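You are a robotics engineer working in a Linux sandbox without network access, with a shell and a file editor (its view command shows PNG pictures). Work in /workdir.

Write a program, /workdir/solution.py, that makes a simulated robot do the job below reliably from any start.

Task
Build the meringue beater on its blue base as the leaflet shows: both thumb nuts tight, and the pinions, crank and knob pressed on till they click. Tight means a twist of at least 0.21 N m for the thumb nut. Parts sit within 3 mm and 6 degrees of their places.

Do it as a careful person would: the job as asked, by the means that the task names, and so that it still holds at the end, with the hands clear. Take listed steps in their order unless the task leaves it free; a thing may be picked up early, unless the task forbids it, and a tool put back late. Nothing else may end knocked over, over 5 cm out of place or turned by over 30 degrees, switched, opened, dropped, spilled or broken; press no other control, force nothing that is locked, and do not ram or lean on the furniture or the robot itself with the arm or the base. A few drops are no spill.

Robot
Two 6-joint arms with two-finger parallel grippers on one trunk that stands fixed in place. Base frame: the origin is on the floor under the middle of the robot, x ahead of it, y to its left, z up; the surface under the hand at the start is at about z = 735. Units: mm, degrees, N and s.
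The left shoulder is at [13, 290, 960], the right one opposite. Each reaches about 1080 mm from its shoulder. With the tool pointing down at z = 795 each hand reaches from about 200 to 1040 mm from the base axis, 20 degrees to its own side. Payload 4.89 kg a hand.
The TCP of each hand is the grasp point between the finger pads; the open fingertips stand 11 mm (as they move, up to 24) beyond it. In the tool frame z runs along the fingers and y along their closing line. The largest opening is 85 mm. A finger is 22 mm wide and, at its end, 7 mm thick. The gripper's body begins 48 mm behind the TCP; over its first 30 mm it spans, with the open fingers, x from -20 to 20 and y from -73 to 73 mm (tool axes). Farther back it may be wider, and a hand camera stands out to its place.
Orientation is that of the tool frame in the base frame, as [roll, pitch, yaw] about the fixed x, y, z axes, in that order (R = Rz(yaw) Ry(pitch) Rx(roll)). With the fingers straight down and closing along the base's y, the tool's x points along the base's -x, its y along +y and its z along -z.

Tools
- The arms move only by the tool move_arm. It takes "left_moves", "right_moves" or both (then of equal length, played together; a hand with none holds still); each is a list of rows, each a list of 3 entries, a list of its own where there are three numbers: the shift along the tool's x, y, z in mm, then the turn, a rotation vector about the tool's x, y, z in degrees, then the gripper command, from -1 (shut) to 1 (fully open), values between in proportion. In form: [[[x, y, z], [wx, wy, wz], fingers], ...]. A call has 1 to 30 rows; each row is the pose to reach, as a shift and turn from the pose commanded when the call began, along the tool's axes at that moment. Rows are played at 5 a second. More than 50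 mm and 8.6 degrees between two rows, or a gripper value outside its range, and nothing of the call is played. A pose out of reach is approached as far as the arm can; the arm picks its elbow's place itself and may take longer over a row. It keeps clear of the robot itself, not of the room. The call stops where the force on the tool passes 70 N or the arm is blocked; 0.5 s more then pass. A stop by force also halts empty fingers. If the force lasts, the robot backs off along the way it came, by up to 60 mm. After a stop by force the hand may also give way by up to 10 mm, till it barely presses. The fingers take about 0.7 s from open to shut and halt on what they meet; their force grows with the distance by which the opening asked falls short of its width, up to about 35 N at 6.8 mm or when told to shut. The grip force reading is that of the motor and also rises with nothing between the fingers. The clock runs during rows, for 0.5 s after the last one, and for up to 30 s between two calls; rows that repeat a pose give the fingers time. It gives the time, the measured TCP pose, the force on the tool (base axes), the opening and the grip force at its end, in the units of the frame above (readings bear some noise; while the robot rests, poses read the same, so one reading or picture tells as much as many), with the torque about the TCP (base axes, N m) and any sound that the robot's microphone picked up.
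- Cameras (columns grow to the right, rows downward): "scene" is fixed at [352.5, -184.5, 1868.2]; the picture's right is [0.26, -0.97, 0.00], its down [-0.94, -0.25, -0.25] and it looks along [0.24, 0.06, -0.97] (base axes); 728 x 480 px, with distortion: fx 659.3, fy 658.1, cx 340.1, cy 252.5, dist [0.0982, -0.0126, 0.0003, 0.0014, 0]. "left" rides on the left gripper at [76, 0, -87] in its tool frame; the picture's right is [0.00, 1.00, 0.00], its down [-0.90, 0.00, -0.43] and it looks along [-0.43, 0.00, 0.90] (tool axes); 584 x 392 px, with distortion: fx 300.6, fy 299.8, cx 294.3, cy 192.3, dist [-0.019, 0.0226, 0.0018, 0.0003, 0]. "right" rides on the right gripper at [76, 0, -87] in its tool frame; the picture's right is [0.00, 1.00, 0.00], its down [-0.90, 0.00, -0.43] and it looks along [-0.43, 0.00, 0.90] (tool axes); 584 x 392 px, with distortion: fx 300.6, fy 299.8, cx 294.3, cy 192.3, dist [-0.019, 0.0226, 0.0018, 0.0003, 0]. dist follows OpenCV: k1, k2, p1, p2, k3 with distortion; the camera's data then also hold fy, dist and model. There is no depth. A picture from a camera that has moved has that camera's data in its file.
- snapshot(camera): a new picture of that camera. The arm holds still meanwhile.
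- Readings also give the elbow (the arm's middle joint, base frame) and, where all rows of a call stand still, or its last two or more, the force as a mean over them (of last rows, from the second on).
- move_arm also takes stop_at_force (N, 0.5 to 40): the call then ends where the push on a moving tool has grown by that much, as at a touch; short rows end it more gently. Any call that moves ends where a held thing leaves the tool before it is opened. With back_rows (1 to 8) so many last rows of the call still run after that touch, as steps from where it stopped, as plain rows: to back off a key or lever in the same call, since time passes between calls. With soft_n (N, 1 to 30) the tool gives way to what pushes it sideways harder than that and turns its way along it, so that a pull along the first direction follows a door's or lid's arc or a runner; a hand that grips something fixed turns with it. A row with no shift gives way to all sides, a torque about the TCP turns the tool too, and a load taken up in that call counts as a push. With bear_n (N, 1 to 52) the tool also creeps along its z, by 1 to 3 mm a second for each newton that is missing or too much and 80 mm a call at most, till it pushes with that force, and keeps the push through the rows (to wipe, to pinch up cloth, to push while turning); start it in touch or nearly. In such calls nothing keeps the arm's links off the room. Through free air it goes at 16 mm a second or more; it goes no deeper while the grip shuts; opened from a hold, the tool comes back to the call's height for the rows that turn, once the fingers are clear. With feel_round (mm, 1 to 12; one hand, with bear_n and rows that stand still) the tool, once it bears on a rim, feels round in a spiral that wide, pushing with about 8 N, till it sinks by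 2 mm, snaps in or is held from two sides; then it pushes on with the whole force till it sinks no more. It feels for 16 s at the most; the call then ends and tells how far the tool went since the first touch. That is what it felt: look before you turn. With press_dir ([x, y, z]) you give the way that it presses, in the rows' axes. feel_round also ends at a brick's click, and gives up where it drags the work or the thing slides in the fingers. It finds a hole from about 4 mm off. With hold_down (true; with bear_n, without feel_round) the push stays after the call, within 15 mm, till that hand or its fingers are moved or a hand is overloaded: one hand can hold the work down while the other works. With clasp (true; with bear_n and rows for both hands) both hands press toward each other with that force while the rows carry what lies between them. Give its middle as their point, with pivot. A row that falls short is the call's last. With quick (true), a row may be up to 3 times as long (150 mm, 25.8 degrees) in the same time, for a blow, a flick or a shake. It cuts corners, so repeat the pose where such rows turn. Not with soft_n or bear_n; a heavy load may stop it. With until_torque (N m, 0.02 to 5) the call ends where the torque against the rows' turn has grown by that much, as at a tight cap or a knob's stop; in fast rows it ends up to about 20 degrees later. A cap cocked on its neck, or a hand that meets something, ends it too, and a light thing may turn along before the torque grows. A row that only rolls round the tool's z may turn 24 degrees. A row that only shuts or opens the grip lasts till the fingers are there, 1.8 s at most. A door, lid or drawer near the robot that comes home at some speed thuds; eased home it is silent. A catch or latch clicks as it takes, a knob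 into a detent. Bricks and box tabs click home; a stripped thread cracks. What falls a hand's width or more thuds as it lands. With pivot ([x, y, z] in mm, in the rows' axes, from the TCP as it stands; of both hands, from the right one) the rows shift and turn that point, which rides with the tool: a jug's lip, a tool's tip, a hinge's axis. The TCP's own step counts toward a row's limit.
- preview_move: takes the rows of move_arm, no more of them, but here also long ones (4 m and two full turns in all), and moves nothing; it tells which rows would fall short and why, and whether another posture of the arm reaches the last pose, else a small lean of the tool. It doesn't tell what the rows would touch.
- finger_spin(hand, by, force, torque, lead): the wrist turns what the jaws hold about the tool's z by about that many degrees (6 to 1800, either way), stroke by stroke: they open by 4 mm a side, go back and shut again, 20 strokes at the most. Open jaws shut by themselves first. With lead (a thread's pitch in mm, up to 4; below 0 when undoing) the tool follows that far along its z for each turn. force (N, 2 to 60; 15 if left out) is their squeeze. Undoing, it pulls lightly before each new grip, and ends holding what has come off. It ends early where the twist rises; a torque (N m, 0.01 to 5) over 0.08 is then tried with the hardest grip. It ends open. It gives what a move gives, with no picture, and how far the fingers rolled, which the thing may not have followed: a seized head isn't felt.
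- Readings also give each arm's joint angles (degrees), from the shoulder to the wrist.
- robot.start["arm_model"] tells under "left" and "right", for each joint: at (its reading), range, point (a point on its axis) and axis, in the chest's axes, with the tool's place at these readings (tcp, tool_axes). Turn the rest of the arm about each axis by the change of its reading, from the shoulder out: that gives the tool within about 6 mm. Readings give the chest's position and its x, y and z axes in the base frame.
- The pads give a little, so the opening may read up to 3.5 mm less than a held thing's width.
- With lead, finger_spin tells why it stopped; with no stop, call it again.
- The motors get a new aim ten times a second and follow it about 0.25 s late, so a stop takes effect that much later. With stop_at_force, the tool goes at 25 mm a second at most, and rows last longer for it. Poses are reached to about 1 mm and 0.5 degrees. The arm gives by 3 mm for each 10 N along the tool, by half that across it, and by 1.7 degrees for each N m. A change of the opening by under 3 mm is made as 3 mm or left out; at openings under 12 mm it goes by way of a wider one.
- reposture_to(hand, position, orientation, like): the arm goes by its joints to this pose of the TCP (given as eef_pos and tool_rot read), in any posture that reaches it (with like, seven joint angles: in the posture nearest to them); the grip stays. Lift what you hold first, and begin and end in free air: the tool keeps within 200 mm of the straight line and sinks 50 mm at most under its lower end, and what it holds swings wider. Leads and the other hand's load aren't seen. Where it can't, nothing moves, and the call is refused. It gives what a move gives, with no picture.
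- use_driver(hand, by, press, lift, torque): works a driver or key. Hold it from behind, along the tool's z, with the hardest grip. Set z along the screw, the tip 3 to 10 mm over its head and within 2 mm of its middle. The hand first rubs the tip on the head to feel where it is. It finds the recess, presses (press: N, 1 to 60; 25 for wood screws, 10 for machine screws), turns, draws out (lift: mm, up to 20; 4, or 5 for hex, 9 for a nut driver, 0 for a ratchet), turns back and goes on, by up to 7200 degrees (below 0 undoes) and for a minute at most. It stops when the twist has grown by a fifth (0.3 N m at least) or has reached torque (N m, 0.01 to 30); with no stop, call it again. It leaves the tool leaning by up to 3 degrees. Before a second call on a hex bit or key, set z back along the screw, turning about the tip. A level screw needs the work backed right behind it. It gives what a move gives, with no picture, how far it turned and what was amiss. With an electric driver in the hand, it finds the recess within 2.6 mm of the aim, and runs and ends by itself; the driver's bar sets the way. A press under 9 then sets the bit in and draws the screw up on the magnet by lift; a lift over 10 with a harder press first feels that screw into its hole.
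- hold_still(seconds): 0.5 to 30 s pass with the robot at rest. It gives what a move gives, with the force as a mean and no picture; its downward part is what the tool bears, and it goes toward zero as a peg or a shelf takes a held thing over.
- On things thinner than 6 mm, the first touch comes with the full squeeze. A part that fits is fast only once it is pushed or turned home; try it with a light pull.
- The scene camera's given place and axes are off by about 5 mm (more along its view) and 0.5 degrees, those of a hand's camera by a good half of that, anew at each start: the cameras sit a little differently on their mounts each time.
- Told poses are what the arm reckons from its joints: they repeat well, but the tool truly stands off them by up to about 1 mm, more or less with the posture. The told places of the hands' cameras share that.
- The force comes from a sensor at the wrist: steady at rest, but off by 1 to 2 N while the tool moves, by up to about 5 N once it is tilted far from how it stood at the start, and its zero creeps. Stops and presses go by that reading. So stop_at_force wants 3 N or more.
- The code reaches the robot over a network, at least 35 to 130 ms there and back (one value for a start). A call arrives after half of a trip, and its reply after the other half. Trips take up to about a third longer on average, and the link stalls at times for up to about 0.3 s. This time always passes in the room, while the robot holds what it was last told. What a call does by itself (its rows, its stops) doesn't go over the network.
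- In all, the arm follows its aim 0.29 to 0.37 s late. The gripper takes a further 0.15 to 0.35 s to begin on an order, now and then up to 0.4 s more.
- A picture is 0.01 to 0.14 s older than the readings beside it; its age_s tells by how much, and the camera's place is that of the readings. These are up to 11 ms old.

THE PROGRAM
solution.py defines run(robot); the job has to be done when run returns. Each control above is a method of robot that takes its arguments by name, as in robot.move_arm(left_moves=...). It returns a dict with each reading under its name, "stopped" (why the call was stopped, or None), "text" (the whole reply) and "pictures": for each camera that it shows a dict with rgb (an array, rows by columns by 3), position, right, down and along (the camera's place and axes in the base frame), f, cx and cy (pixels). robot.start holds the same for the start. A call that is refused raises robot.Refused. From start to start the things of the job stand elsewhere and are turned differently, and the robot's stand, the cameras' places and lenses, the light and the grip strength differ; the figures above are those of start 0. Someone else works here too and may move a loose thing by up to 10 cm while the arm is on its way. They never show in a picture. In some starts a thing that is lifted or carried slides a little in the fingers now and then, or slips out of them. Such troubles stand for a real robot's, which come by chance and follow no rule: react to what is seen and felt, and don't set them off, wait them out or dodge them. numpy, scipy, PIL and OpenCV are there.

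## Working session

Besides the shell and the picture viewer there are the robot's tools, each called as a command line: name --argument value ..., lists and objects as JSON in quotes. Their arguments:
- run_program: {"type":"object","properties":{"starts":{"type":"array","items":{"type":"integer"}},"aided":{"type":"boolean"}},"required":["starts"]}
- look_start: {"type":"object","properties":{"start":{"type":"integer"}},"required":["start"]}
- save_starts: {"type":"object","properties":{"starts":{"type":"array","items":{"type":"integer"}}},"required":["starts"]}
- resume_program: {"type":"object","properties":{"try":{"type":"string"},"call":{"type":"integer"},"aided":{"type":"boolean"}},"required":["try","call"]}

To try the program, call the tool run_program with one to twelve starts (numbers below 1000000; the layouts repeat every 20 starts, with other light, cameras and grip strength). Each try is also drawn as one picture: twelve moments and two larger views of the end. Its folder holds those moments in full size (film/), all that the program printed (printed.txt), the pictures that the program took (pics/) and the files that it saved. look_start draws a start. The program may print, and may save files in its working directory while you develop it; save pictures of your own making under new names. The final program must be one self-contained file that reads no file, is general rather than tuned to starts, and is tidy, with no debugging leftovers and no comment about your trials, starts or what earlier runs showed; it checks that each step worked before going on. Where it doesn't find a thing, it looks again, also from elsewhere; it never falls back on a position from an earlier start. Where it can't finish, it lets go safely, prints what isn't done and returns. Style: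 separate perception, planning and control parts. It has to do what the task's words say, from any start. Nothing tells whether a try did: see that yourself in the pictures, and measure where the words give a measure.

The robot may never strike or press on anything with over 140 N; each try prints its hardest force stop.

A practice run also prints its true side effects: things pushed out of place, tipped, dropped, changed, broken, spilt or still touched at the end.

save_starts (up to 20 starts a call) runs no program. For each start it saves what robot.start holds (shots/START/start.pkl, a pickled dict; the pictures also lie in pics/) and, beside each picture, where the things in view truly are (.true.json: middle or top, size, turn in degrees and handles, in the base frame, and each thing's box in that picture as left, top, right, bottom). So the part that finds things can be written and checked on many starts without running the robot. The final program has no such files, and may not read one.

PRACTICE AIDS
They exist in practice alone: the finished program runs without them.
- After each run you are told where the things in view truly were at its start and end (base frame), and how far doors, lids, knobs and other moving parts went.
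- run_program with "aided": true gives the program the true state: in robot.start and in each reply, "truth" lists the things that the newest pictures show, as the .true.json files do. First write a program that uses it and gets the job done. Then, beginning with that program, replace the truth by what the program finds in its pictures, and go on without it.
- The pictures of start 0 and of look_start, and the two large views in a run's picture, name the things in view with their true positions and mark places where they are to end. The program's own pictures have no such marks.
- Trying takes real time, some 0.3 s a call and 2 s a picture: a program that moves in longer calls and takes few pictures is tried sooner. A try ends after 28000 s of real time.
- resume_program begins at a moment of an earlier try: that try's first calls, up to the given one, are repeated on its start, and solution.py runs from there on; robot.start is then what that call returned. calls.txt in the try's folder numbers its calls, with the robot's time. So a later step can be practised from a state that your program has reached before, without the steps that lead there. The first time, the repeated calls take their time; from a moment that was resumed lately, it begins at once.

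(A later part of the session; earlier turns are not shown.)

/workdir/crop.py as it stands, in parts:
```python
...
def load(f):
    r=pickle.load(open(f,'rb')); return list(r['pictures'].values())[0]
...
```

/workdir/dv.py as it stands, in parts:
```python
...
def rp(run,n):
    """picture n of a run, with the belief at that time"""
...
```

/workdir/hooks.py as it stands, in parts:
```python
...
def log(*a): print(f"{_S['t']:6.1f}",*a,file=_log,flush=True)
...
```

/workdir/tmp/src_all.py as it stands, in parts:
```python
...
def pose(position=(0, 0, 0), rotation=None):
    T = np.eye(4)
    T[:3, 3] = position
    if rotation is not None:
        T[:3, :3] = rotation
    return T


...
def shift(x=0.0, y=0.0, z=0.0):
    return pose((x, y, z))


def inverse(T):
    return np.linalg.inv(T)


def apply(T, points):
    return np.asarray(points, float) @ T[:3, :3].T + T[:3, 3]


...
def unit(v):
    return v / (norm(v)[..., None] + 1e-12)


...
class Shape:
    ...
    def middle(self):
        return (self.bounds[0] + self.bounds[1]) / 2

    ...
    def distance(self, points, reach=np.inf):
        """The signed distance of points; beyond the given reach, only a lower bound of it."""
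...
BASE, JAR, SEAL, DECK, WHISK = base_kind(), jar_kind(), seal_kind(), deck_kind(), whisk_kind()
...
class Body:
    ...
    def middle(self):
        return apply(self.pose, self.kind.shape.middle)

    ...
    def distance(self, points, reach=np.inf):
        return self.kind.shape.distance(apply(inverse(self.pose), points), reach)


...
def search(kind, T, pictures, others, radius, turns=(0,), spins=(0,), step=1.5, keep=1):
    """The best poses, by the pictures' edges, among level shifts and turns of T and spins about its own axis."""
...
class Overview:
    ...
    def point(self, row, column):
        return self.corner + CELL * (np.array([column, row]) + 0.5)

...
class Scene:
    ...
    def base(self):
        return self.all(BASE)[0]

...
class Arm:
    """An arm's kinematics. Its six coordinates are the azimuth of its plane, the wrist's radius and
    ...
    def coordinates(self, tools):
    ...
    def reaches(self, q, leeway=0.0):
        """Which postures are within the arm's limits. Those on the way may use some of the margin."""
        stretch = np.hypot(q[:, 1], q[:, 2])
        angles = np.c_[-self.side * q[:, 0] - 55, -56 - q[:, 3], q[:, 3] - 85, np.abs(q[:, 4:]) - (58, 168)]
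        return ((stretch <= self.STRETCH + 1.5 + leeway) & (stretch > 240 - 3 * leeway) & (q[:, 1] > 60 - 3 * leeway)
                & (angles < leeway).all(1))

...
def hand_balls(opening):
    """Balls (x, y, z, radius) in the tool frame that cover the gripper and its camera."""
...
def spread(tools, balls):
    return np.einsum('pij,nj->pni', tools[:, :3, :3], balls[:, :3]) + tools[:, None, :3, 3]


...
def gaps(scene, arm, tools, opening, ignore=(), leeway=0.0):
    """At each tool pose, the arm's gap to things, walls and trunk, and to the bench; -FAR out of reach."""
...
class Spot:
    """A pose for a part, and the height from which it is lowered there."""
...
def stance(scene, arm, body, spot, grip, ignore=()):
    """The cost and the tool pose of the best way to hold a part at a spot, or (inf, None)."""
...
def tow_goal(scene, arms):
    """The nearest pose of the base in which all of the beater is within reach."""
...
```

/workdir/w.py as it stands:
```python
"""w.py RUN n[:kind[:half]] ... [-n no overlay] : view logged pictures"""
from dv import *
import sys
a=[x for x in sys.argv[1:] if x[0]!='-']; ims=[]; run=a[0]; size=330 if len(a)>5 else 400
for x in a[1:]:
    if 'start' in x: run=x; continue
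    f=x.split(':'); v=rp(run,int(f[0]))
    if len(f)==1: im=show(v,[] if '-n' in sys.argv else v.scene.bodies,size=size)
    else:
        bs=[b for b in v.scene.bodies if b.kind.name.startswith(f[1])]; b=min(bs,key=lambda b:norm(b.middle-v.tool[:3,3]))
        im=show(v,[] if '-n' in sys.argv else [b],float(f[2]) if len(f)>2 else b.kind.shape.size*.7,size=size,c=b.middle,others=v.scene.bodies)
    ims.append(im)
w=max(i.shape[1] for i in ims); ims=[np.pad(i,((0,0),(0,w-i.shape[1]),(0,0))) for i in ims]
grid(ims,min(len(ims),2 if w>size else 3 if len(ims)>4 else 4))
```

```bash
cd /workdir; sed -n 14,60p runs/028_start211/log.txt | cut -c1-190
```

```text
  19.9    p5 detect crank 1.20/0.40@724,-364t90 0.99/0.32@724,-359t0 0.86/0.22@730,-363t0
  56.2    p7 detect crank 1.36/0.52@724,-364t90 1.06/0.33@730,-358t0 0.89/0.25@728,-367t90
  56.2    p7 detect block 1.84/0.77@737,-276t0
  56.2    p7 detect knob 0.79/0.39@843,61t81 0.79/0.39@843,61t81 0.46/0.16@839,76t0
  64.1    OFF [0.6 0.6 2.9] [ 309.4 -450.6 1077.1] 16 time: 64.1|left_eef_pos: [310.9, 450.2, 1080.0]|left_tool_rot: [-180.0, 0.0, 180.0]|left_ft_force: [0.2, 0.3, -0.3]|left_wrist_torque: [
  76.2    p9 detect knob 0.99/0.52@843,61t81 0.99/0.52@843,61t81 0.56/0.22@841,74t0
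  76.2 front -0.53
  76.2 TOW 23.0 (array([-24.2, -14. ,   0. ]), (82.0, 0, 42))
  90.5    p11 FIND BEATER True [878.2 -99.8   0.3] h-87.4 t0.0
  96.7    p12 refit [ 0.1  0.1 -0.1] [0.  0.  0.1] [878.2 -99.8   0.3] h-87.4 t0.0
 103.6    shut 14.0
 103.6   took base lean 44 r [ 882.8 -194.6  789.9] w14.0 F[ 0.3  2.  -1.2] load [878.2 -99.7   0.2] h-87.4 t0.0
 107.6    FELL SHORT 3.5 r [ 857.  -207.7  790. ] w13.7 F[ 5.5  8.3 -1.3] load [ 852.4 -112.6    0.7] h-87.1 t0.4
 107.6   let go r [ 857.  -207.7  790. ] w13.7 F[ 5.5  8.3 -1.3] load [ 852.4 -112.6    0.7] h-87.1 t0.4
 124.4    p14 FIND BEATER True [ 865.3 -112.9    0.7] h-96.7 t0.0
 124.4 TOW 17.6 (array([ 2. , -1.5,  0. ]), (82.0, 0, 42))
 133.9    p16 FIND BEATER True [ 865.7 -112.6    0.6] h-96.6 t0.0
 140.8    p17 refit [-0.   0.1 -0.4] [-0.  0. -0.] [ 865.7 -112.6    0.6] h-96.6 t0.0
 147.7    shut 14.0
 147.7   took base lean 44 r [ 846.4 -201.9  790.5] w14.0 F[0.1 5.4 1.5] load [ 865.7 -112.6    0.2] h-96.6 t0.0
 149.3    FELL SHORT 3.8 r [ 849.  -203.1  790.3] w14.0 F[-8.1 10.8  0.6] load [ 867.  -113.6    0.1] h-96.0 t0.3
 149.3   let go r [ 849.  -203.1  790.3] w14.0 F[-8.1 10.8  0.6] load [ 867.  -113.6    0.1] h-96.0 t0.3
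 164.3    p19 FIND BEATER True [ 866.9 -113.8   -0.1] h-95.8 t0.0
 164.3 TOW 17.4 (array([-1. , -0.5,  0. ]), (82.0, 0, 42))
 174.5    OFF [-0.5 -1.8  4.2] [ 807.9  -72.5 1046.2] 20 time: 174.5|left_eef_pos: [807.9, -72.5, 1046.2]|left_tool_rot: [179.9, 14.7, 146.8]|left_ft_force: [0.7, -0.3, -0.5]|left_wrist_torq
 180.6    p21 FIND BEATER True [ 867.2 -113.1   -0.6] h-95.7 t0.0
 188.5    p22 refit [-0.  -0.   0.5] [-0.1 -0.   0. ] [ 867.2 -113.1   -0.6] h-95.7 t0.0
 195.3    shut 14.0
 195.3   took base lean 44 l [ 850.9 -185.   790.3] w14.0 F[-0.1 -1.5  0. ] load [ 867.2 -113.2   -0.1] h-95.7 t0.0
 196.7    FELL SHORT 3.9 l [ 849.8 -185.4  790.2] w14.0 F[8.  1.2 0.3] load [ 866.1 -113.6    0.2] h-95.6 t0.2
 196.7   let go l [ 849.8 -185.4  790.2] w14.0 F[8.  1.2 0.3] load [ 866.1 -113.6    0.2] h-95.6 t0.2
 210.5    p24 FIND BEATER True [ 866.6 -113.5   -0.6] h-96.1 t0.0
 210.5 TOW 17.6 (array([-0.2, -0.8,  0. ]), (82.0, 0, 42))
 219.8    p26 FIND BEATER True [ 866.5 -113.3   -0.1] h-96.0 t0.0
 227.5    p27 refit [ 0.1 -0.1  0.3] [0.1 0.  0.1] [ 866.5 -113.3   -0.1] h-96.0 t0.0
 234.5    shut 14.0
 234.5   took base lean 44 l [ 850.3 -185.4  790.4] w14.0 F[-0.5 -0.9 -0.2] load [ 866.5 -113.3    0.2] h-95.9 t0.1
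 235.9    FELL SHORT 4.8 l [ 850.3 -185.5  790.5] w14.0 F[0.3 8.5 0.5] load [ 866.8 -113.6    0.5] h-96.0 t0.1
 235.9   let go l [ 850.3 -185.5  790.5] w14.0 F[0.3 8.5 0.5] load [ 866.8 -113.6    0.5] h-96.0 t0.1
 250.1    p29 FIND BEATER True [ 866.9 -113.5   -0.3] h-96.0 t0.0
 250.1 TOW 17.7 (array([-0.6, -0.8,  0. ]), (82.0, 0, 42))
 259.3    p31 FIND BEATER True [ 866.6 -113.6   -0.3] h-96.1 t0.0
 267.1    p32 refit [ 0.  -0.1  0.4] [ 0.  -0.   0.1] [ 866.6 -113.6   -0.3] h-96.1 t0.0
 273.8    shut 14.0
 273.8   took base lean 44 l [ 849.8 -185.   790.5] w14.0 F[-0.5 -1.5 -0.6] load [ 866.6 -113.7    0.1] h-96.0 t0.0
 275.2    FELL SHORT 4.9 l [ 849.7 -185.1  790.5] w14.0 F[ 7.6  5.  -0.4] load [ 866.8 -113.8    0.2] h-96.1 t0.1
 275.2   let go l [ 849.7 -185.1  790.5] w14.0 F[ 7.6  5.  -0.4] load [ 866.8 -113.8    0.2] h-96.1 t0.1
```

```bash
cd /workdir && cat > q2.py <<'E'
from dv import *
v=rp('028_start211',10); sc=v.scene; arms=[Arm(1),Arm(-1)]
for b in sc.bodies: print(b.kind.name,b.middle.round(),end='; ')
goal=tow_goal(sc,arms); base=sc.base; print(goal[:3,3],base.pose[:3,3])
for arm,grip in product(arms,BASE.grips):
    if grip.point[0]>0: continue
    post, tool = apply(base.pose, grip.point), base.pose @ inverse(grip.held)
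    way = (apply(goal, grip.point) - post) * (1, 1, 0)
    spot = Spot(shift(*way) @ base.pose, rise=0)
    q=arm.coordinates(tool[None])
    if not arm.reaches(q)[0]: continue
    balls=hand_balls(round(grip.opening)); P=np.concatenate([spread(tool[None],balls),arm.balls(q)],1)[0]; R=np.r_[balls[:,3],arm.RADII]
    worst=min((((b.distance(P)-R).min(),b.kind.name,(b.distance(P)-R).argmin()-len(balls)) for b in sc.bodies))
    print(arm.side,tool[:3,2].round(2),tool[:3,0].round(2),round(abs(tool[:3,1]@unit(way)),2),gaps(sc,arm,tool[None],grip.opening),stance(sc, arm, base, Spot(base.pose), grip)[0],stance(sc, arm, base, spot, grip)[0],worst)
E
python3 q2.py | cut -c1-900; python3 w.py 028_start211 10 11 -n
```

```text
leaflet [1101.  -90.  869.]; base [ 878. -100.  830.]; deck [ 942. -329.  752.]; rack [949. 272. 800.]; seal [942. 100. 741.]; gear [637.  -2. 763.]; bridge [ 830. -340.  754.]; bridge rest [ 825. -340.  743.]; jar [ 634. -132.  791.]; nut [763.  92. 743.]; nut [690.  87. 743.]; pinion [639. 147. 743.]; pinion [ 993. -145.  743.]; whisk [798. 286. 805.]; whisk [787. 216. 753.]; crank [ 724. -364.  744.]; block [ 737. -276.  744.]; knob [843.  61. 747.]; [ 854.03 -113.95  734.64] [878.28 -99.95 734.64]
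1 [ 0.69  0.03 -0.72] [0.72 0.03 0.69] 0.46 (array([-10.8]), array([30.19])) 4.469514044919459 4.542005476182947 (np.float64(-10.796973810413405), 'base', np.int64(-3))
1 [ 0.69  0.03 -0.72] [-0.72 -0.03 -0.69] 0.46 (array([7.77]), array([30.19])) 3.1985612995664647 3.463803122397861 (np.float64(7.772442587155066), 'base', np.int64(-70))
1 [ 0.47  0.51 -0.72] [0.49 0.53 0.69] 0.3 (array([-10.8]), array([30.2])) 4.7246075315865035 4.427318829537781 (np.float64(-10.79697381041332), 'base', np.int64(-3))
1 [ 0.47  0.51 -0.72] [-0.49 -0.53 -0.69] 0.3 (array([7.77]), array([30.2])) 4.536915742131038 4.498129639926912 (np.float64(7.772442587154988), 'base', np.int64(-70))
1 [ 0.03 -0.69 -0.72] [-0.03  0.72 -0.7 ] 0.89 (array([-0.66]), array([30.2])) inf inf (np.float64(-0.655546235708286), 'whisk', np.int64(6))
1 [ 0.03 -0.69 -0.72] [ 0.03 -0.72  0.7 ] 0.89 (array([-10.8]), array([30.2])) inf inf (np.float64(-10.796973810413391), 'base', np.int64(-3))
1 [ 0.51 -0.47 -0.72] [-0.53  0.49 -0.69] 0.95 (array([4.56]), array([30.19])) 7.646192661254587 3.2997049012877055 (np.float64(4.56387183420793), 'whisk', np.int64(6))
1 [ 0.51 -0.47 -0.72] [ 0.53 -0.49  0.69] 0.95 (array([-10.8]), array([30.19])) 8.91482272557882 4.574424594307984 (np.float64(-10.796973810413377), 'base', np.int64(-3))
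-1 [ 0.69  0.03 -0.72] [0.72 0.03 0.69] 0.46 (array([-39.08]), array([30.19])) inf inf (np.float64(-39.076942437329635), 'jar', np.int64(6))
-1 [ 0.69  0.03 -0.72] [-0.72 -0.03 -0.69] 0.46 (array([-39.08]), array([30.19])) inf inf (np.float64(-39.076942437329635), 'jar', np.int64(6))
-1 [ 0.47  0.51 -0.72] [0.49 0.53 0.69] 0.3 (array([-10.8]), array([30.2])) inf inf (np.float64(-10.79697381041332), 'base', np.int64(-3))
-1 [ 0.47  0.51 -0.72] [-0.49 -0.53 -0.69] 0.3 (array([-9.49]), array([30.2])) inf inf (np.float64(-9.486019720559668), 'jar', np.int64(2))
-1 [-0.03  0.69 -0.72] [-0.03  0.72  0.69] 0.89 (array([-34.77]), array([30.2])) 3.5092760674742367 3.357049629584829 (np.float64(-34.76806894410824), 'base', np.int64(-4))
-1 [-0.03  0.69 -0.72] [ 0.03 -0.72 -0.69] 0.89 (array([-34.77]), array([30.2])) 3.4536874580061356 3.314680545831008 (np.float64(-34.76806894410824), 'base', np.int64(-4))
-1 [ 0.51 -0.47 -0.72] [-0.53  0.49 -0.69] 0.95 (array([7.77]), array([30.19])) 3.9608098596132715 9.012456080787954 (np.float64(7.772442587155055), 'base', np.int64(-70))
-1 [ 0.51 -0.47 -0.72] [ 0.53 -0.49  0.69] 0.95 (array([-10.8]), array([30.19])) 4.278353427456828 9.330860197858582 (np.float64(-10.796973810413377), 'base', np.int64(-3))
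```

```bash
cd /workdir && grep -n "CARRY crank" -A75 runs/028_start207/log.txt | cut -c1-175 | head -110
```

```text
211:1329.2 CARRY crank R lean 70 cost 18 from [ 603.3 -188.6] to [ 520.  -160.     3.7] h180.0 t22.0
212-1361.0    p109 detect crank 1.26/0.50@603,-188t90 0.96/0.32@609,-188t0 0.85/0.25@604,-194t90
213-1369.4    p110 refit [-0.  -0.4 -0.1] [0.  0.  0.1] [ 615.1 -164.5   10.4] h-86.9 t90.0
214-1376.1    shut 20.0
215-1376.1   took crank lean 70 r [ 586.9 -167.5  762.6] w20.0 F[-0.5 -0.9  0.1] load [ 615.  -164.9   10.3] h-86.7 t90.0
216-1383.5    HEARD thud
217-1383.5    STOP stopped in row 17 (right hand): the held thing left the tool; the commanded pose is now the measured one 
218-1383.5 TROUBLE the crank slipped out of the fingers
219-1383.5 recover
220-1383.5   let go r [ 520.2 -164.9  843.5] w0.0 F[-0.9 -1.1  1. ] load [ 520.4 -159.6   75.8] h-179.8 t22.2
221-1395.0    p112 detect crank 1.02/0.44@509,-157t90 0.46/0.14@528,-119t171
222-1395.0    p112 detect crank 1.02/0.44@509,-157t90 0.46/0.14@528,-119t171
223-1419.8    p114 detect crank 1.23/0.48@510,-156t90 0.55/0.21@530,-121t0 0.41/0.28@671,-109t15
224-1440.3    p116 detect crank 1.04/0.46@509,-157t90 0.46/0.15@528,-120t171 0.38/0.08@545,-159t90
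225-1440.3    p116 detect crank 1.04/0.46@509,-157t90 0.46/0.15@528,-120t171 0.38/0.08@545,-159t90
226-1440.3 TROUBLE the crank is not where it was
227-1440.3 recover
228-1476.5 mount left [ 75.2  -0.2 -78.7] 1.0
229-1481.3    OFF [-1.2 -2.   2.9] [ 311.2  452.  1077.1] 15 time: 1481.3|left_eef_pos: [311.2, 452.0, 1077.1]|left_tool_rot: [-179.9, 0.4, 179.6]|left_ft_force: [-0.6, -0.9, 
230-1490.4 mount right [ 78.2  -1.4 -90.4] 0.97
231-1490.4    p122 detect crank 1.21/0.47@510,-157t90
232:1490.4 CARRY crank R lean 70 cost 18 from [ 509.7 -156.7] to [ 520.  -160.     3.7] h90.0 t22.0
233-1528.8    p124 detect crank 1.04/0.45@510,-156t90 0.45/0.15@531,-120t171
234-1528.8    p124 detect crank 1.04/0.45@510,-156t90 0.45/0.15@531,-120t171
235-1557.5    p126 detect crank 1.21/0.47@510,-156t90 0.57/0.15@686,-109t0 0.47/0.12@528,-119t171
236-1579.5    p128 detect crank 1.02/0.45@509,-157t90 0.45/0.15@527,-120t171
237-1579.5    p128 detect crank 1.02/0.45@509,-157t90 0.45/0.15@527,-120t171
238-1579.5 TROUBLE the crank is not where it was
239-1579.5 recover
240-1614.3 mount left [ 75.2  -0.2 -78.7] 1.0
241-1619.1    OFF [ 0.7  3.  -0.1] [ 309.3  447.  1080.1] 15 time: 1619.1|left_eef_pos: [309.3, 447.0, 1080.1]|left_tool_rot: [-179.8, 0.0, -179.7]|left_ft_force: [-0.7, -0.7,
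242-1628.2 mount right [ 78.7  -1.4 -90.8] 1.0
243-1628.2    p134 detect crank 1.04/0.40@510,-155t90 0.62/0.13@1091,49t90
244-1672.0    OFF [ 3.6 -0.2  4.5] [ 500.8 -168.7  874.1] 21 time: 1672.0|left_eef_pos: [500.8, -168.7, 874.1]|left_tool_rot: [-179.8, -0.5, 67.8]|left_ft_force: [-0.8, -0.6, 
245-1673.9    p136 detect crank 1.08/0.45@508,-159t90 0.43/0.10@554,-140t171
246:1673.9 CARRY crank R lean 70 cost 18 from [ 508.4 -158.7] to [540.    0.    3.7] h180.0 t22.0
247-1720.0    p138 detect crank 1.21/0.53@509,-157t90 0.50/0.16@527,-120t171 0.43/0.10@546,-160t90
248-1720.0   located crank [ 535.  -151.6   10.4] h-139.6 t90.0 | true z 744 tilt 90
249-1734.2    p139 refit [0.1 0.1 0.2] [ 0. -0.  0.] [ 535.  -151.6   10.4] h-139.6 t90.0
250-1740.9    shut 20.0
251-1740.9   took crank lean 70 r [ 516.9 -130.9  764. ] w20.0 F[ 0.2 -0.5  0. ] load [ 535.1 -151.4   10.6] h-139.6 t90.0
252-1746.0    STOP stopped in row 5 (right hand): the held thing left the tool; the commanded pose is now the measured one 
253-1746.0 TROUBLE the crank slipped out of the fingers
254-1746.0 recover
255-1746.0   let go r [ 517.2 -100.6  835. ] w0.0 F[-0.7 -1.7  0.1] load [ 531.3 -117.9   75.7] h-148.8 t76.0
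256-1758.1    p141 detect crank 1.03/0.48@578,-196t90
257-1758.1    p141 detect crank 0.46/0.25@571,-186t171
258-1774.8    p143 detect crank 1.06/0.41@578,-196t90 0.51/0.28@676,-100t9
259-1791.2    p145 detect crank 1.03/0.46@578,-195t90 0.44/0.11@615,-205t90
260-1791.2    p145 detect crank 1.03/0.46@578,-195t90 0.44/0.11@615,-205t90
261-1791.2 TROUBLE the crank is not where it was
262-1791.2 recover
263-1812.7 mount left [ 75.2  -0.2 -78.7] 1.0
264-1817.2    OFF [-1.2 -3.1  1.8] [ 311.2  453.1 1078.2] 15 time: 1817.2|left_eef_pos: [311.2, 453.1, 1078.2]|left_tool_rot: [-179.9, 0.2, 179.5]|left_ft_force: [-0.6, -0.6, 
265-1825.8 mount right [ 78.7  -1.4 -90.8] 1.0
266-1825.8    p151 detect crank 1.15/0.46@579,-195t90
267-1859.7    p153 detect crank 1.12/0.42@579,-196t90
268:1859.7 CARRY crank R lean 70 cost 18 from [ 578.5 -195.9] to [540.    0.    3.7] h-90.0 t22.0
269-1894.7    p155 detect crank 1.03/0.43@578,-195t90 0.70/0.51@727,-178t128 0.45/0.13@614,-176t90
270-1894.7    p155 detect crank 1.03/0.43@578,-195t90 0.45/0.13@614,-176t90
271-1912.9    p157 detect crank 1.05/0.42@579,-195t90
272-1912.9    p157 detect crank 1.05/0.42@579,-195t90
273-1912.9 TROUBLE the crank is not where it was
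274-1912.9 recover
275-1934.6 mount left [ 75.2  -0.2 -78.7] 1.0
276-1939.0    OFF [0.9 2.2 2.6] [ 309.1  447.8 1077.4] 15 time: 1939.0|left_eef_pos: [309.1, 447.8, 1077.4]|left_tool_rot: [-179.9, 0.1, -179.9]|left_ft_force: [-0.4, -0.9, -0
277-1950.0 mount right [ 78.7  -1.4 -90.8] 1.0
278-1950.0    p163 detect crank 1.25/0.48@578,-196t90
279:1950.0 CARRY crank R lean 70 cost 18 from [ 578.3 -196. ] to [540.    0.    3.7] h-90.0 t22.0
280-1987.6    p165 detect crank 1.01/0.42@578,-195t90 0.49/0.24@714,-39t169 0.45/0.13@614,-176t90
281-1987.6    p165 detect crank 1.01/0.42@578,-195t90 0.45/0.13@614,-176t90
282-2005.3    p167 detect crank 1.16/0.49@578,-194t90 0.42/0.11@621,-177t90
283-2020.5    p169 detect crank 1.02/0.43@578,-195t90 0.51/0.20@683,-48t171 0.43/0.11@589,-164t90
284-2020.5    p169 detect crank 1.02/0.43@578,-195t90 0.43/0.11@589,-164t90
285-2020.5 TROUBLE the crank is not where it was
286-2020.5 recover
287-2046.5 mount left [ 75.2  -0.2 -78.7] 1.0
288-2061.9 mount right [ 78.7  -1.4 -90.8] 1.0
289-2061.9    p175 detect crank 1.08/0.45@578,-194t90 0.65/0.15@1091,48t90
290-2098.3    p177 detect crank 1.20/0.46@578,-196t90
291:2098.3 CARRY crank R lean 70 cost 18 from [ 578.4 -195.8] to [540.    0.    3.7] h-90.0 t22.0
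292-2127.4    OFF [1.6 0.  4. ] [ 308.4  450.  1076. ] 23 time: 2127.4|left_eef_pos: [308.4, 450.0, 1076.0]|left_tool_rot: [-179.8, 0.5, -179.8]|left_ft_force: [-0.4, -1.3, -0
293-2138.7    p179 detect crank 1.04/0.45@578,-196t90 0.42/0.10@614,-186t90
294-2138.7    p179 detect crank 1.04/0.45@578,-196t90 0.42/0.10@614,-186t90
295-2159.8    p181 detect crank 1.16/0.49@578,-194t90 0.38/0.08@611,-191t90
296-2180.0    p183 detect crank 1.02/0.44@577,-195t90 0.41/0.10@621,-177t90
297-2180.0    p183 detect crank 1.02/0.44@577,-195t90 0.41/0.10@621,-177t90
298-2180.0 TROUBLE the crank is not where it was
299-2180.0 recover
300-2204.1 mount left [ 75.2  -0.2 -78.7] 1.0
301-2208.4    OFF [0.9 2.5 2.3] [ 309.1  447.5 1077.7] 15 time: 2208.4|left_eef_pos: [309.1, 447.5, 1077.7]|left_tool_rot: [-180.0, 0.3, -179.7]|left_ft_force: [-1.2, -0.8, -0
302-2217.1 mount right [ 78.7  -1.4 -90.8] 1.0
303-2217.1    p189 detect crank 1.16/0.48@579,-195t90
304-2251.8    p191 detect crank 1.20/0.46@578,-196t90
305:2251.8 CARRY crank R lean 70 cost 18 from [ 578.3 -195.6] to [540.    0.    3.7] h-90.0 t22.0
306-2281.4    OFF [ 2.7 -0.5  2. ] [ 600.2 -213.2  819.3] 15 time: 2281.4|left_eef_pos: [310.0, 450.4, 1079.6]|left_tool_rot: [180.0, -0.1, -180.0]|left_ft_force: [-0.8, -1.4,
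307-2286.8    p193 detect crank 1.04/0.45@578,-195t90 0.41/0.09@614,-186t90
308-2286.8    p193 detect crank 1.04/0.45@578,-195t90 0.41/0.09@614,-186t90
309-2304.8    p195 detect crank 1.17/0.50@578,-194t90 0.41/0.08@724,-115t171 0.39/0.09@622,-178t90
310-2320.4    p197 detect crank 1.04/0.44@578,-195t90 0.33/0.05@624,-185t90
311-2320.4    p197 detect crank 1.04/0.44@578,-195t90 0.33/0.05@624,-185t90
312-2320.4 TROUBLE the crank is not where it was
313-2320.4 recover
314-2343.8 mount left [ 75.2  -0.2 -78.7] 1.0
315-2357.3 mount right [ 78.7  -1.4 -90.8] 1.0
316-2357.3    p203 detect crank 1.20/0.46@578,-196t90
317:2357.3 CARRY crank R lean 70 cost 18 from [ 578.4 -195.8] to [540.    0.    3.7] h-90.0 t22.0
318-2395.8    p205 detect crank 0.97/0.42@578,-195t90 0.38/0.07@588,-164t90 0.35/0.05@621,-199t90
319-2395.8    p205 detect crank 0.97/0.42@578,-195t90 0.38/0.07@588,-164t90
320-2415.9    p207 detect crank 1.16/0.49@577,-194t90 0.38/0.08@621,-179t90
```

```bash
cd /workdir && cat > q3.py <<'E'
import glob,re,collections,numpy as np
T=collections.defaultdict(list);F=collections.defaultdict(list)
for f in sorted(glob.glob('runs/02[4-8]_*/log.txt'))+sorted(glob.glob('runs/019_*/log.txt')):
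    last={}
    for l in open(f):
        m=re.search(r'p(\d+) detect (\w+) (.*)',l)
        if m and int(m[1])>5:
            c=[tuple(map(float,x)) for x in re.findall(r'(-?[\d.]+)/(-?[\d.]+)@(-?\d+),(-?\d+)',m[3])]
            if c: last[m[2]]=c
        m=re.search(r'took (\w+)',l)
        if m and m[1] in last:
            c=last.pop(m[1]); T[m[1]].append(c[0][0]); F[m[1]]+=[x[0] for x in c[1:] if np.hypot(x[2]-c[0][2],x[3]-c[0][3])>25]
for k in T: print(k,len(T[k]),'true low',np.sort(T[k])[:6],'med',np.median(T[k]),'false high',np.sort(F[k])[::-1][:6])
E
python3 q3.py; grep -n "fingertips missed" -B22 -A30 runs/028_start207/log.txt | cut -c1-190
```

```text
jar 28 true low [0.73 0.75 0.76 0.77 0.78 0.78] med 0.83 false high []
whisk 72 true low [0.99 1.02 1.02 1.03 1.05 1.05] med 1.645 false high [0.81 0.79 0.78 0.76 0.76 0.76]
seal 28 true low [1.66 1.8  1.8  1.82 1.83 1.83] med 1.86 false high []
deck 32 true low [1.55 1.6  1.62 1.64 1.68 1.68] med 1.7 false high [0.45]
pinion 57 true low [1.06 1.1  1.12 1.14 1.18 1.19] med 1.28 false high [0.15 0.14 0.12 0.1  0.09 0.08]
gear 27 true low [1.1  1.1  1.11 1.12 1.12 1.12] med 1.16 false high []
bridge 27 true low [1.79 1.8  1.81 1.81 1.81 1.81] med 1.83 false high []
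nut 49 true low [1.39 1.41 1.41 1.42 1.43 1.43] med 1.5 false high [0.32 0.3  0.28 0.28 0.27 0.26]
crank 66 true low [1.07 1.14 1.16 1.16 1.19 1.2 ] med 1.36 false high [0.59 0.5  0.44 0.43]
knob 34 true low [0.93 0.95 1.02 1.03 1.04 1.04] med 1.15 false high []
331-2556.3   located crank [ 597.7 -177.7   10.2] h-167.7 t90.0 | true z 744 tilt 90
332-2575.5    p220 refit [-0.1 -0.3  0.1] [ 0. -0. -0.] [ 597.7 -177.7   10.2] h-167.7 t90.0
333-2582.6    shut 20.0
334-2582.6   took crank lean 70 r [ 602.8 -205.   764.3] w20.0 F[-0.7 -0.8  0.9] load [ 597.6 -178.    10.4] h-167.7 t90.0
335-2596.4    touch short 3.9 r [533.6  -0.  771.9] w20.0 F[-0.5  0.   0.4] load [540.8  -0.1   4.5] h-90.0 t21.9
336-2596.4   let go r [533.6  -0.  771.9] w20.0 F[-0.5  0.   0.4] load [540.8  -0.1   4.5] h-90.0 t21.9
337-2601.4 CARRY crank R lean 0 cost 5 from [540. -23.] to seat
338-2611.0    p223 detect crank 1.39/0.61@544,-23t0 1.05/0.59@544,-22t2
339-2611.0   located crank [545.7  -0.2  -0.1] h-94.0 t0.0 | true z 748 tilt 0
340-2623.9    p224 refit [ 0.1  0.4 -0. ] [-0.   0.  -0.3] [545.7  -0.2  -0.1] h-94.0 t0.0
341-2630.9    shut 20.0
342-2630.9   took crank lean 0 r [546.2   0.4 762.1] w20.0 F[-0.6 -0.9  0.4] load [545.9   0.2  -0.1] h-94.3 t0.0
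343-2639.5    p225 in hand [-5.2 -0.   7.8] [ 0.  0. -0.] sup 0.37
344-2639.5    p225 seat True [ 0.5  0.1 -0.7] base [ 764.1 -100.5   -1.4] h170.7 t0.0 host [  0.5   0.4 166.2] h-0.3 t0.1
345-2641.7    p226 seat True [ 0.7 -0.1  0.6] base [ 764.2 -100.5   -0.9] h170.5 t0.0 host [ -0.1   0.4 166.1] h-0.2 t0.2
346-2645.9    touch short 10.1 r [ 756.6 -119.2  951.2] w20.0 F[-0.9 -0.6  0.9] load [ 761.6 -120.   181.2] h170.7 t0.1
347-2645.9   let go r [ 756.6 -119.2  951.2] w20.0 F[-0.9 -0.6  0.9] load [ 761.6 -120.   181.2] h170.7 t0.1
348-2650.9   p227 seated crank True [-1.5  1.   9.3] tilt 2.0 yaw -0.5 sup 0.33 col 0.85 | true z 929 tilt 17
349-2659.0   p229 seated crank True [-1.9  2.1  4.8] tilt 5.3 yaw -2.6 sup 0.58 col 0.89 | true z 929 tilt 17
350-2659.0 PRESS crank
351-2665.8    p230 seat True [ 1.  -0.1 -0.7] base [ 763.9 -100.1   -0.7] h170.4 t0.1 host [ -0.1   0.4 166.1] h-0.2 t0.2
352-2671.1    touch short 17.2 r [ 759.1 -117.7  965.6] w0.0 F[-0.9 -1.2  0. ]
353:2671.1 TROUBLE the fingertips missed the crank
354-2671.1 recover
355-2676.1   p231 seated crank False [-1.9  2.1  4.8] tilt 5.2 yaw -2.6 sup 0.00 col 0.00 | true z 927 tilt 12
356-2691.6   p233 seated crank True [-2.2  2.1  4.4] tilt 5.7 yaw -3.1 sup 0.54 col 0.85 | true z 927 tilt 12
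357-2691.6 PRESS crank
358-2703.4    p234 seat True [ 0.1  0.1 -2.5] base [ 763.8 -100.9   -1.1] h170.6 t0.1 host [ -0.1   0.4 166.1] h-0.2 t0.2
359-2710.1    touch short 6.2 r [ 759.  -118.7  954.2] w0.0 F[-0.4 -1.2  0.2]
360-2712.4    HEARD snap
361-2712.4    bear 20 {'rows': 8} r [ 759.7 -119.   953. ] w0.0 F[-1.4 -2.1 20. ] 
362-2715.8   p235 seated crank True [-1.9  1.3  1.2] tilt 3.5 yaw -5.6 sup 0.46 col 0.91 | true z 924 tilt 1
363-2715.8 CARRY knob L lean 40 cost 11 from [619.2 277.4] to seat
364-2739.1    p237 seat True [0.8 2.5 2.9] base [ 763.2 -100.6    1.8] h170.8 t0.1 host [  2.   20.1 175.9] h-9.4 t0.3
365-2752.1    p239 detect knob 1.18/0.65@618,277t82 1.17/0.65@618,277t82 0.64/0.23@612,280t0
366-2759.0    p240 refit [-0.1 -0.1 -0. ] [ 0.  -0.  -0.1] [624.1 293.5   9.1] h-111.3 t81.5
367-2765.8    shut 24.7
368-2765.8   took knob lean 40 l [610.5 258.7 761.4] w24.7 F[-0.2 -0.7  0.1] load [624.1 293.4   9.1] h-111.4 t81.5
369-2775.6    p241 seat True [-0.6  0.2 -0.8] base [ 762.7 -100.8    1.1] h170.5 t0.0 host [  1.8  19.9 176.2] h-9.3 t0.1
370-2778.0    p242 seat True [ 0.   0.3 -0.2] base [ 762.6 -100.5    0.9] h170.5 t0.0 host [  1.7  20.  176.3] h-9.4 t0.2
371-2783.2    touch short 3.4 l [701.3 -99.8 959.7] w24.7 F[-2.1 -3.7  2.4] load [ 712.  -104.5  185.3] h-24.3 t0.2
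372-2783.2   let go l [701.3 -99.8 959.7] w24.7 F[-2.1 -3.7  2.4] load [ 712.  -104.5  185.3] h-24.3 t0.2
373-2788.2   p243 seated knob True [-1.1  0.2  0.3] tilt 0.6 yaw -119.7 sup 0.62 col 1.00 | true z 938 tilt 2
374-2788.2 PRESS knob
375-2804.4    p244 seat True [ 0.9  1.1 -1.4] base [763.5 -99.4  -0.5] h170.5 t0.0 host [  1.7  20.  176.3] h-9.4 t0.2
376-2811.1    touch short 5.6 r [ 711.8 -103.7  979.2] w0.0 F[-0.3 -0.7  1.4]
377-2813.4    HEARD snap
378-2813.4    bear 20 {'rows': 8} r [ 711.8 -103.   977.1] w0.0 F[-4.7  0.3 20.3] 
379-2816.9   p245 seated knob True [-1.3 -2.7  1.3] tilt 2.5 yaw 153.4 sup 0.71 col 1.00 | true z 936 tilt 2
380-2816.9 recover
381-2822.2    OFF [ 1.3 -1.8  2.9] [ 308.7 -448.2 1077.1] 15 time: 2822.2|left_eef_pos: [310.0, 450.5, 1080.1]|left_tool_rot: [-179.9, 0.0, -180.0]|left_ft_force: [-0.7, -0.4, -0.6]|left_wri
382-2826.2 END
```

```bash
cd /workdir && for f in runs/019_*/log.txt runs/02[4-8]_*/log.txt; do grep -A1 "PRESS knob" $f | grep -o "host.*" | tail -1 | sed "s|^|$(dirname $f | cut -c6-) |"; done; cat start0/pics/000_scene.json | head -c 600; ls shots | head -3; python3 - <<'E'
import json,glob
f=sorted(glob.glob('/workdir/shots/*/pics/*scene*.true.json'))[0]
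d=json.load(open(f)); print(f); print(json.dumps(d)[:2500])
E
```

```text
019_start105 host [  0.5  20.1 176. ] h0.8 t0.2
019_start106 host [ -0.1  20.1 176.6] h0.1 t0.2
019_start107 host [  0.1  19.7 176.2] h-0.2 t0.2
019_start109 host [  1.2  20.1 175.9] h-0.8 t0.1
019_start110 host [  0.6  20.3 176.1] h-1.1 t0.3
019_start114 host [  1.5  20.1 176.2] h-1.1 t0.8
024_start200 host [  0.1  19.8 176. ] h0.0 t0.1
024_start201 host [  2.2  20.6 176.1] h-2.8 t0.4
024_start203 host [  1.8  20.2 176.1] h-1.0 t0.3
024_start204 host [  0.9  20.3 176. ] h-1.7 t0.0
024_start212 host [  2.2  19.5 176.5] h-0.3 t0.7
024_start216 host [  0.4  19.9 175.8] h-0.9 t0.1
024_start217 host [ -0.5  20.3 176.5] h-0.0 t0.1
024_start218 host [ -0.8  20.3 175.7] h1.4 t0.1
024_start219 host [ -0.5  20.4 176. ] h0.0 t0.2
028_start202 host [  1.   20.8 175.8] h-0.6 t0.4
028_start205 host [  0.3  20.3 176.2] h-0.5 t0.3
028_start207 host [  1.7  20.  176.3] h-9.4 t0.2
028_start209 host [  1.   19.9 175.8] h-5.0 t0.1
028_start210 host [ -0.6  20.  176.4] h-0.5 t0.1
028_start215 host [  0.6  20.  176. ] h0.5 t0.1
{"position": [352.5, -184.5, 1868.2], "right": [0.2564, -0.9666, 0.0], "down": [-0.9365, -0.2484, -0.2476], "along": [0.2393, 0.0635, -0.9689], "f": 659.3, "cx": 340.1, "cy": 252.5, "fy": 658.1, "dist": [0.0982, -0.0126, 0.0003, 0.0014, 0], "model": "radial", "age_s": 0.123}0
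1
10
/workdir/shots/0/pics/000_scene.true.json
{"time_s": 0.0, "things": [{"name": "beater base", "centre": [681.0, -56.0, 829.0], "size": [212.0, 132.0, 188.0], "yaw": -89.0, "tilt": 0, "foot_top_z": [735.0, 923.0], "box": [255, 174, 383, 267]}, {"name": "beater jar", "centre": [477.0, 150.0, 791.0], "size": [100.0, 100.0, 112.0], "yaw": 88.0, "tilt": 0, "foot_top_z": [735.0, 847.0], "box": [123, 257, 202, 329]}, {"name": "jar seal", "centre": [720.0, 150.0, 741.0], "size": [107.0, 107.0, 12.0], "yaw": -96.0, "tilt": 0, "foot_top_z": [735.0, 747.0], "box": [184, 166, 246, 201]}, {"name": "gear deck", "centre": [731.0, -307.0, 752.0], "size": [190.0, 114.0, 34.0], "yaw": -93.0, "tilt": 0, "foot_top_z": [735.0, 769.0], "box": [411, 199, 519, 260]}, {"name": "beater whisk", "centre": [577.0, 204.0, 752.0], "size": [40.0, 40.0, 140.0], "yaw": -123.0, "tilt": 87, "foot_top_z": [724.0, 780.0], "box": [130, 206, 189, 268]}, {"name": "beater whisk", "centre": [784.0, 182.0, 805.0], "size": [40.0, 40.0, 140.0], "yaw": -165.0, "tilt": 0, "foot_top_z": [735.0, 875.0]}, {"name": "red drive gear", "centre": [525.0, -447.0, 763.0], "size": [54.0, 54.0, 56.0], "yaw": 151.0, "tilt": 0, "foot_top_z": [735.0, 791.0], "box": [504, 345, 524, 371]}, {"name": "gear bridge", "centre": [615.0, -305.0, 754.0], "size": [188.0, 48.0, 6.0], "yaw": -90.0, "tilt": 0, "foot_top_z": [751.0, 757.0], "box": [393, 276, 503, 316]}, {"name": "brass pinion", "centre": [578.0, 68.0, 743.0], "size": [21.0, 21.0, 16.0], "yaw": 165.0, "tilt": 0, "foot_top_z": [735.0, 751.0], "box": [228, 249, 243, 264]}, {"name": "brass pinion", "centre": [565.0, -131.0, 743.0], "size": [21.0, 21.0, 16.0], "yaw": 48.0, "tilt": 0, "foot_top_z": [735.0, 751.0], "box": [336, 286, 351, 301]}, {"name": "thumb nut", "centre": [572.0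, 159.0, 743.0], "size": [28.0, 28.0, 16.0], "yaw": -10.0, "tilt": 0, "foot_top_z": [735.0, 751.0], "box": [175, 237, 193, 254]}, {"name": "thumb nut", "centre": [521.0, -8.0, 743.0], "size": [28.0, 28.0, 16.0], "yaw": 145.0, "tilt": 0, "foot_top_z": [735.0, 751.0], "box": [260, 290, 277, 307]}, {"name": "beater crank", "centre": [410.0, -201.0, 744.0], "size": [66.0, 20.0, 26.0], "yaw": 50.0, "tilt": 90, "foot_top_z": [733.0, 755.0], "box": [343, 373, 374, 414]}, {"name": "wooden crank knob", "centre": [816.0, 394.0, 746.0], "size": [25.0, 25.0, 36.0], "yaw": -92.0, "tilt": 82, "foot_top_z": [729.0, 763.0], "box": [92, 81, 114, 97]}, {"name": "whisk rack", "centre": [685.0, 305.0, 800.0], "size": [136.0, 76.0, 130.0], "yaw": -90.0, "til
```

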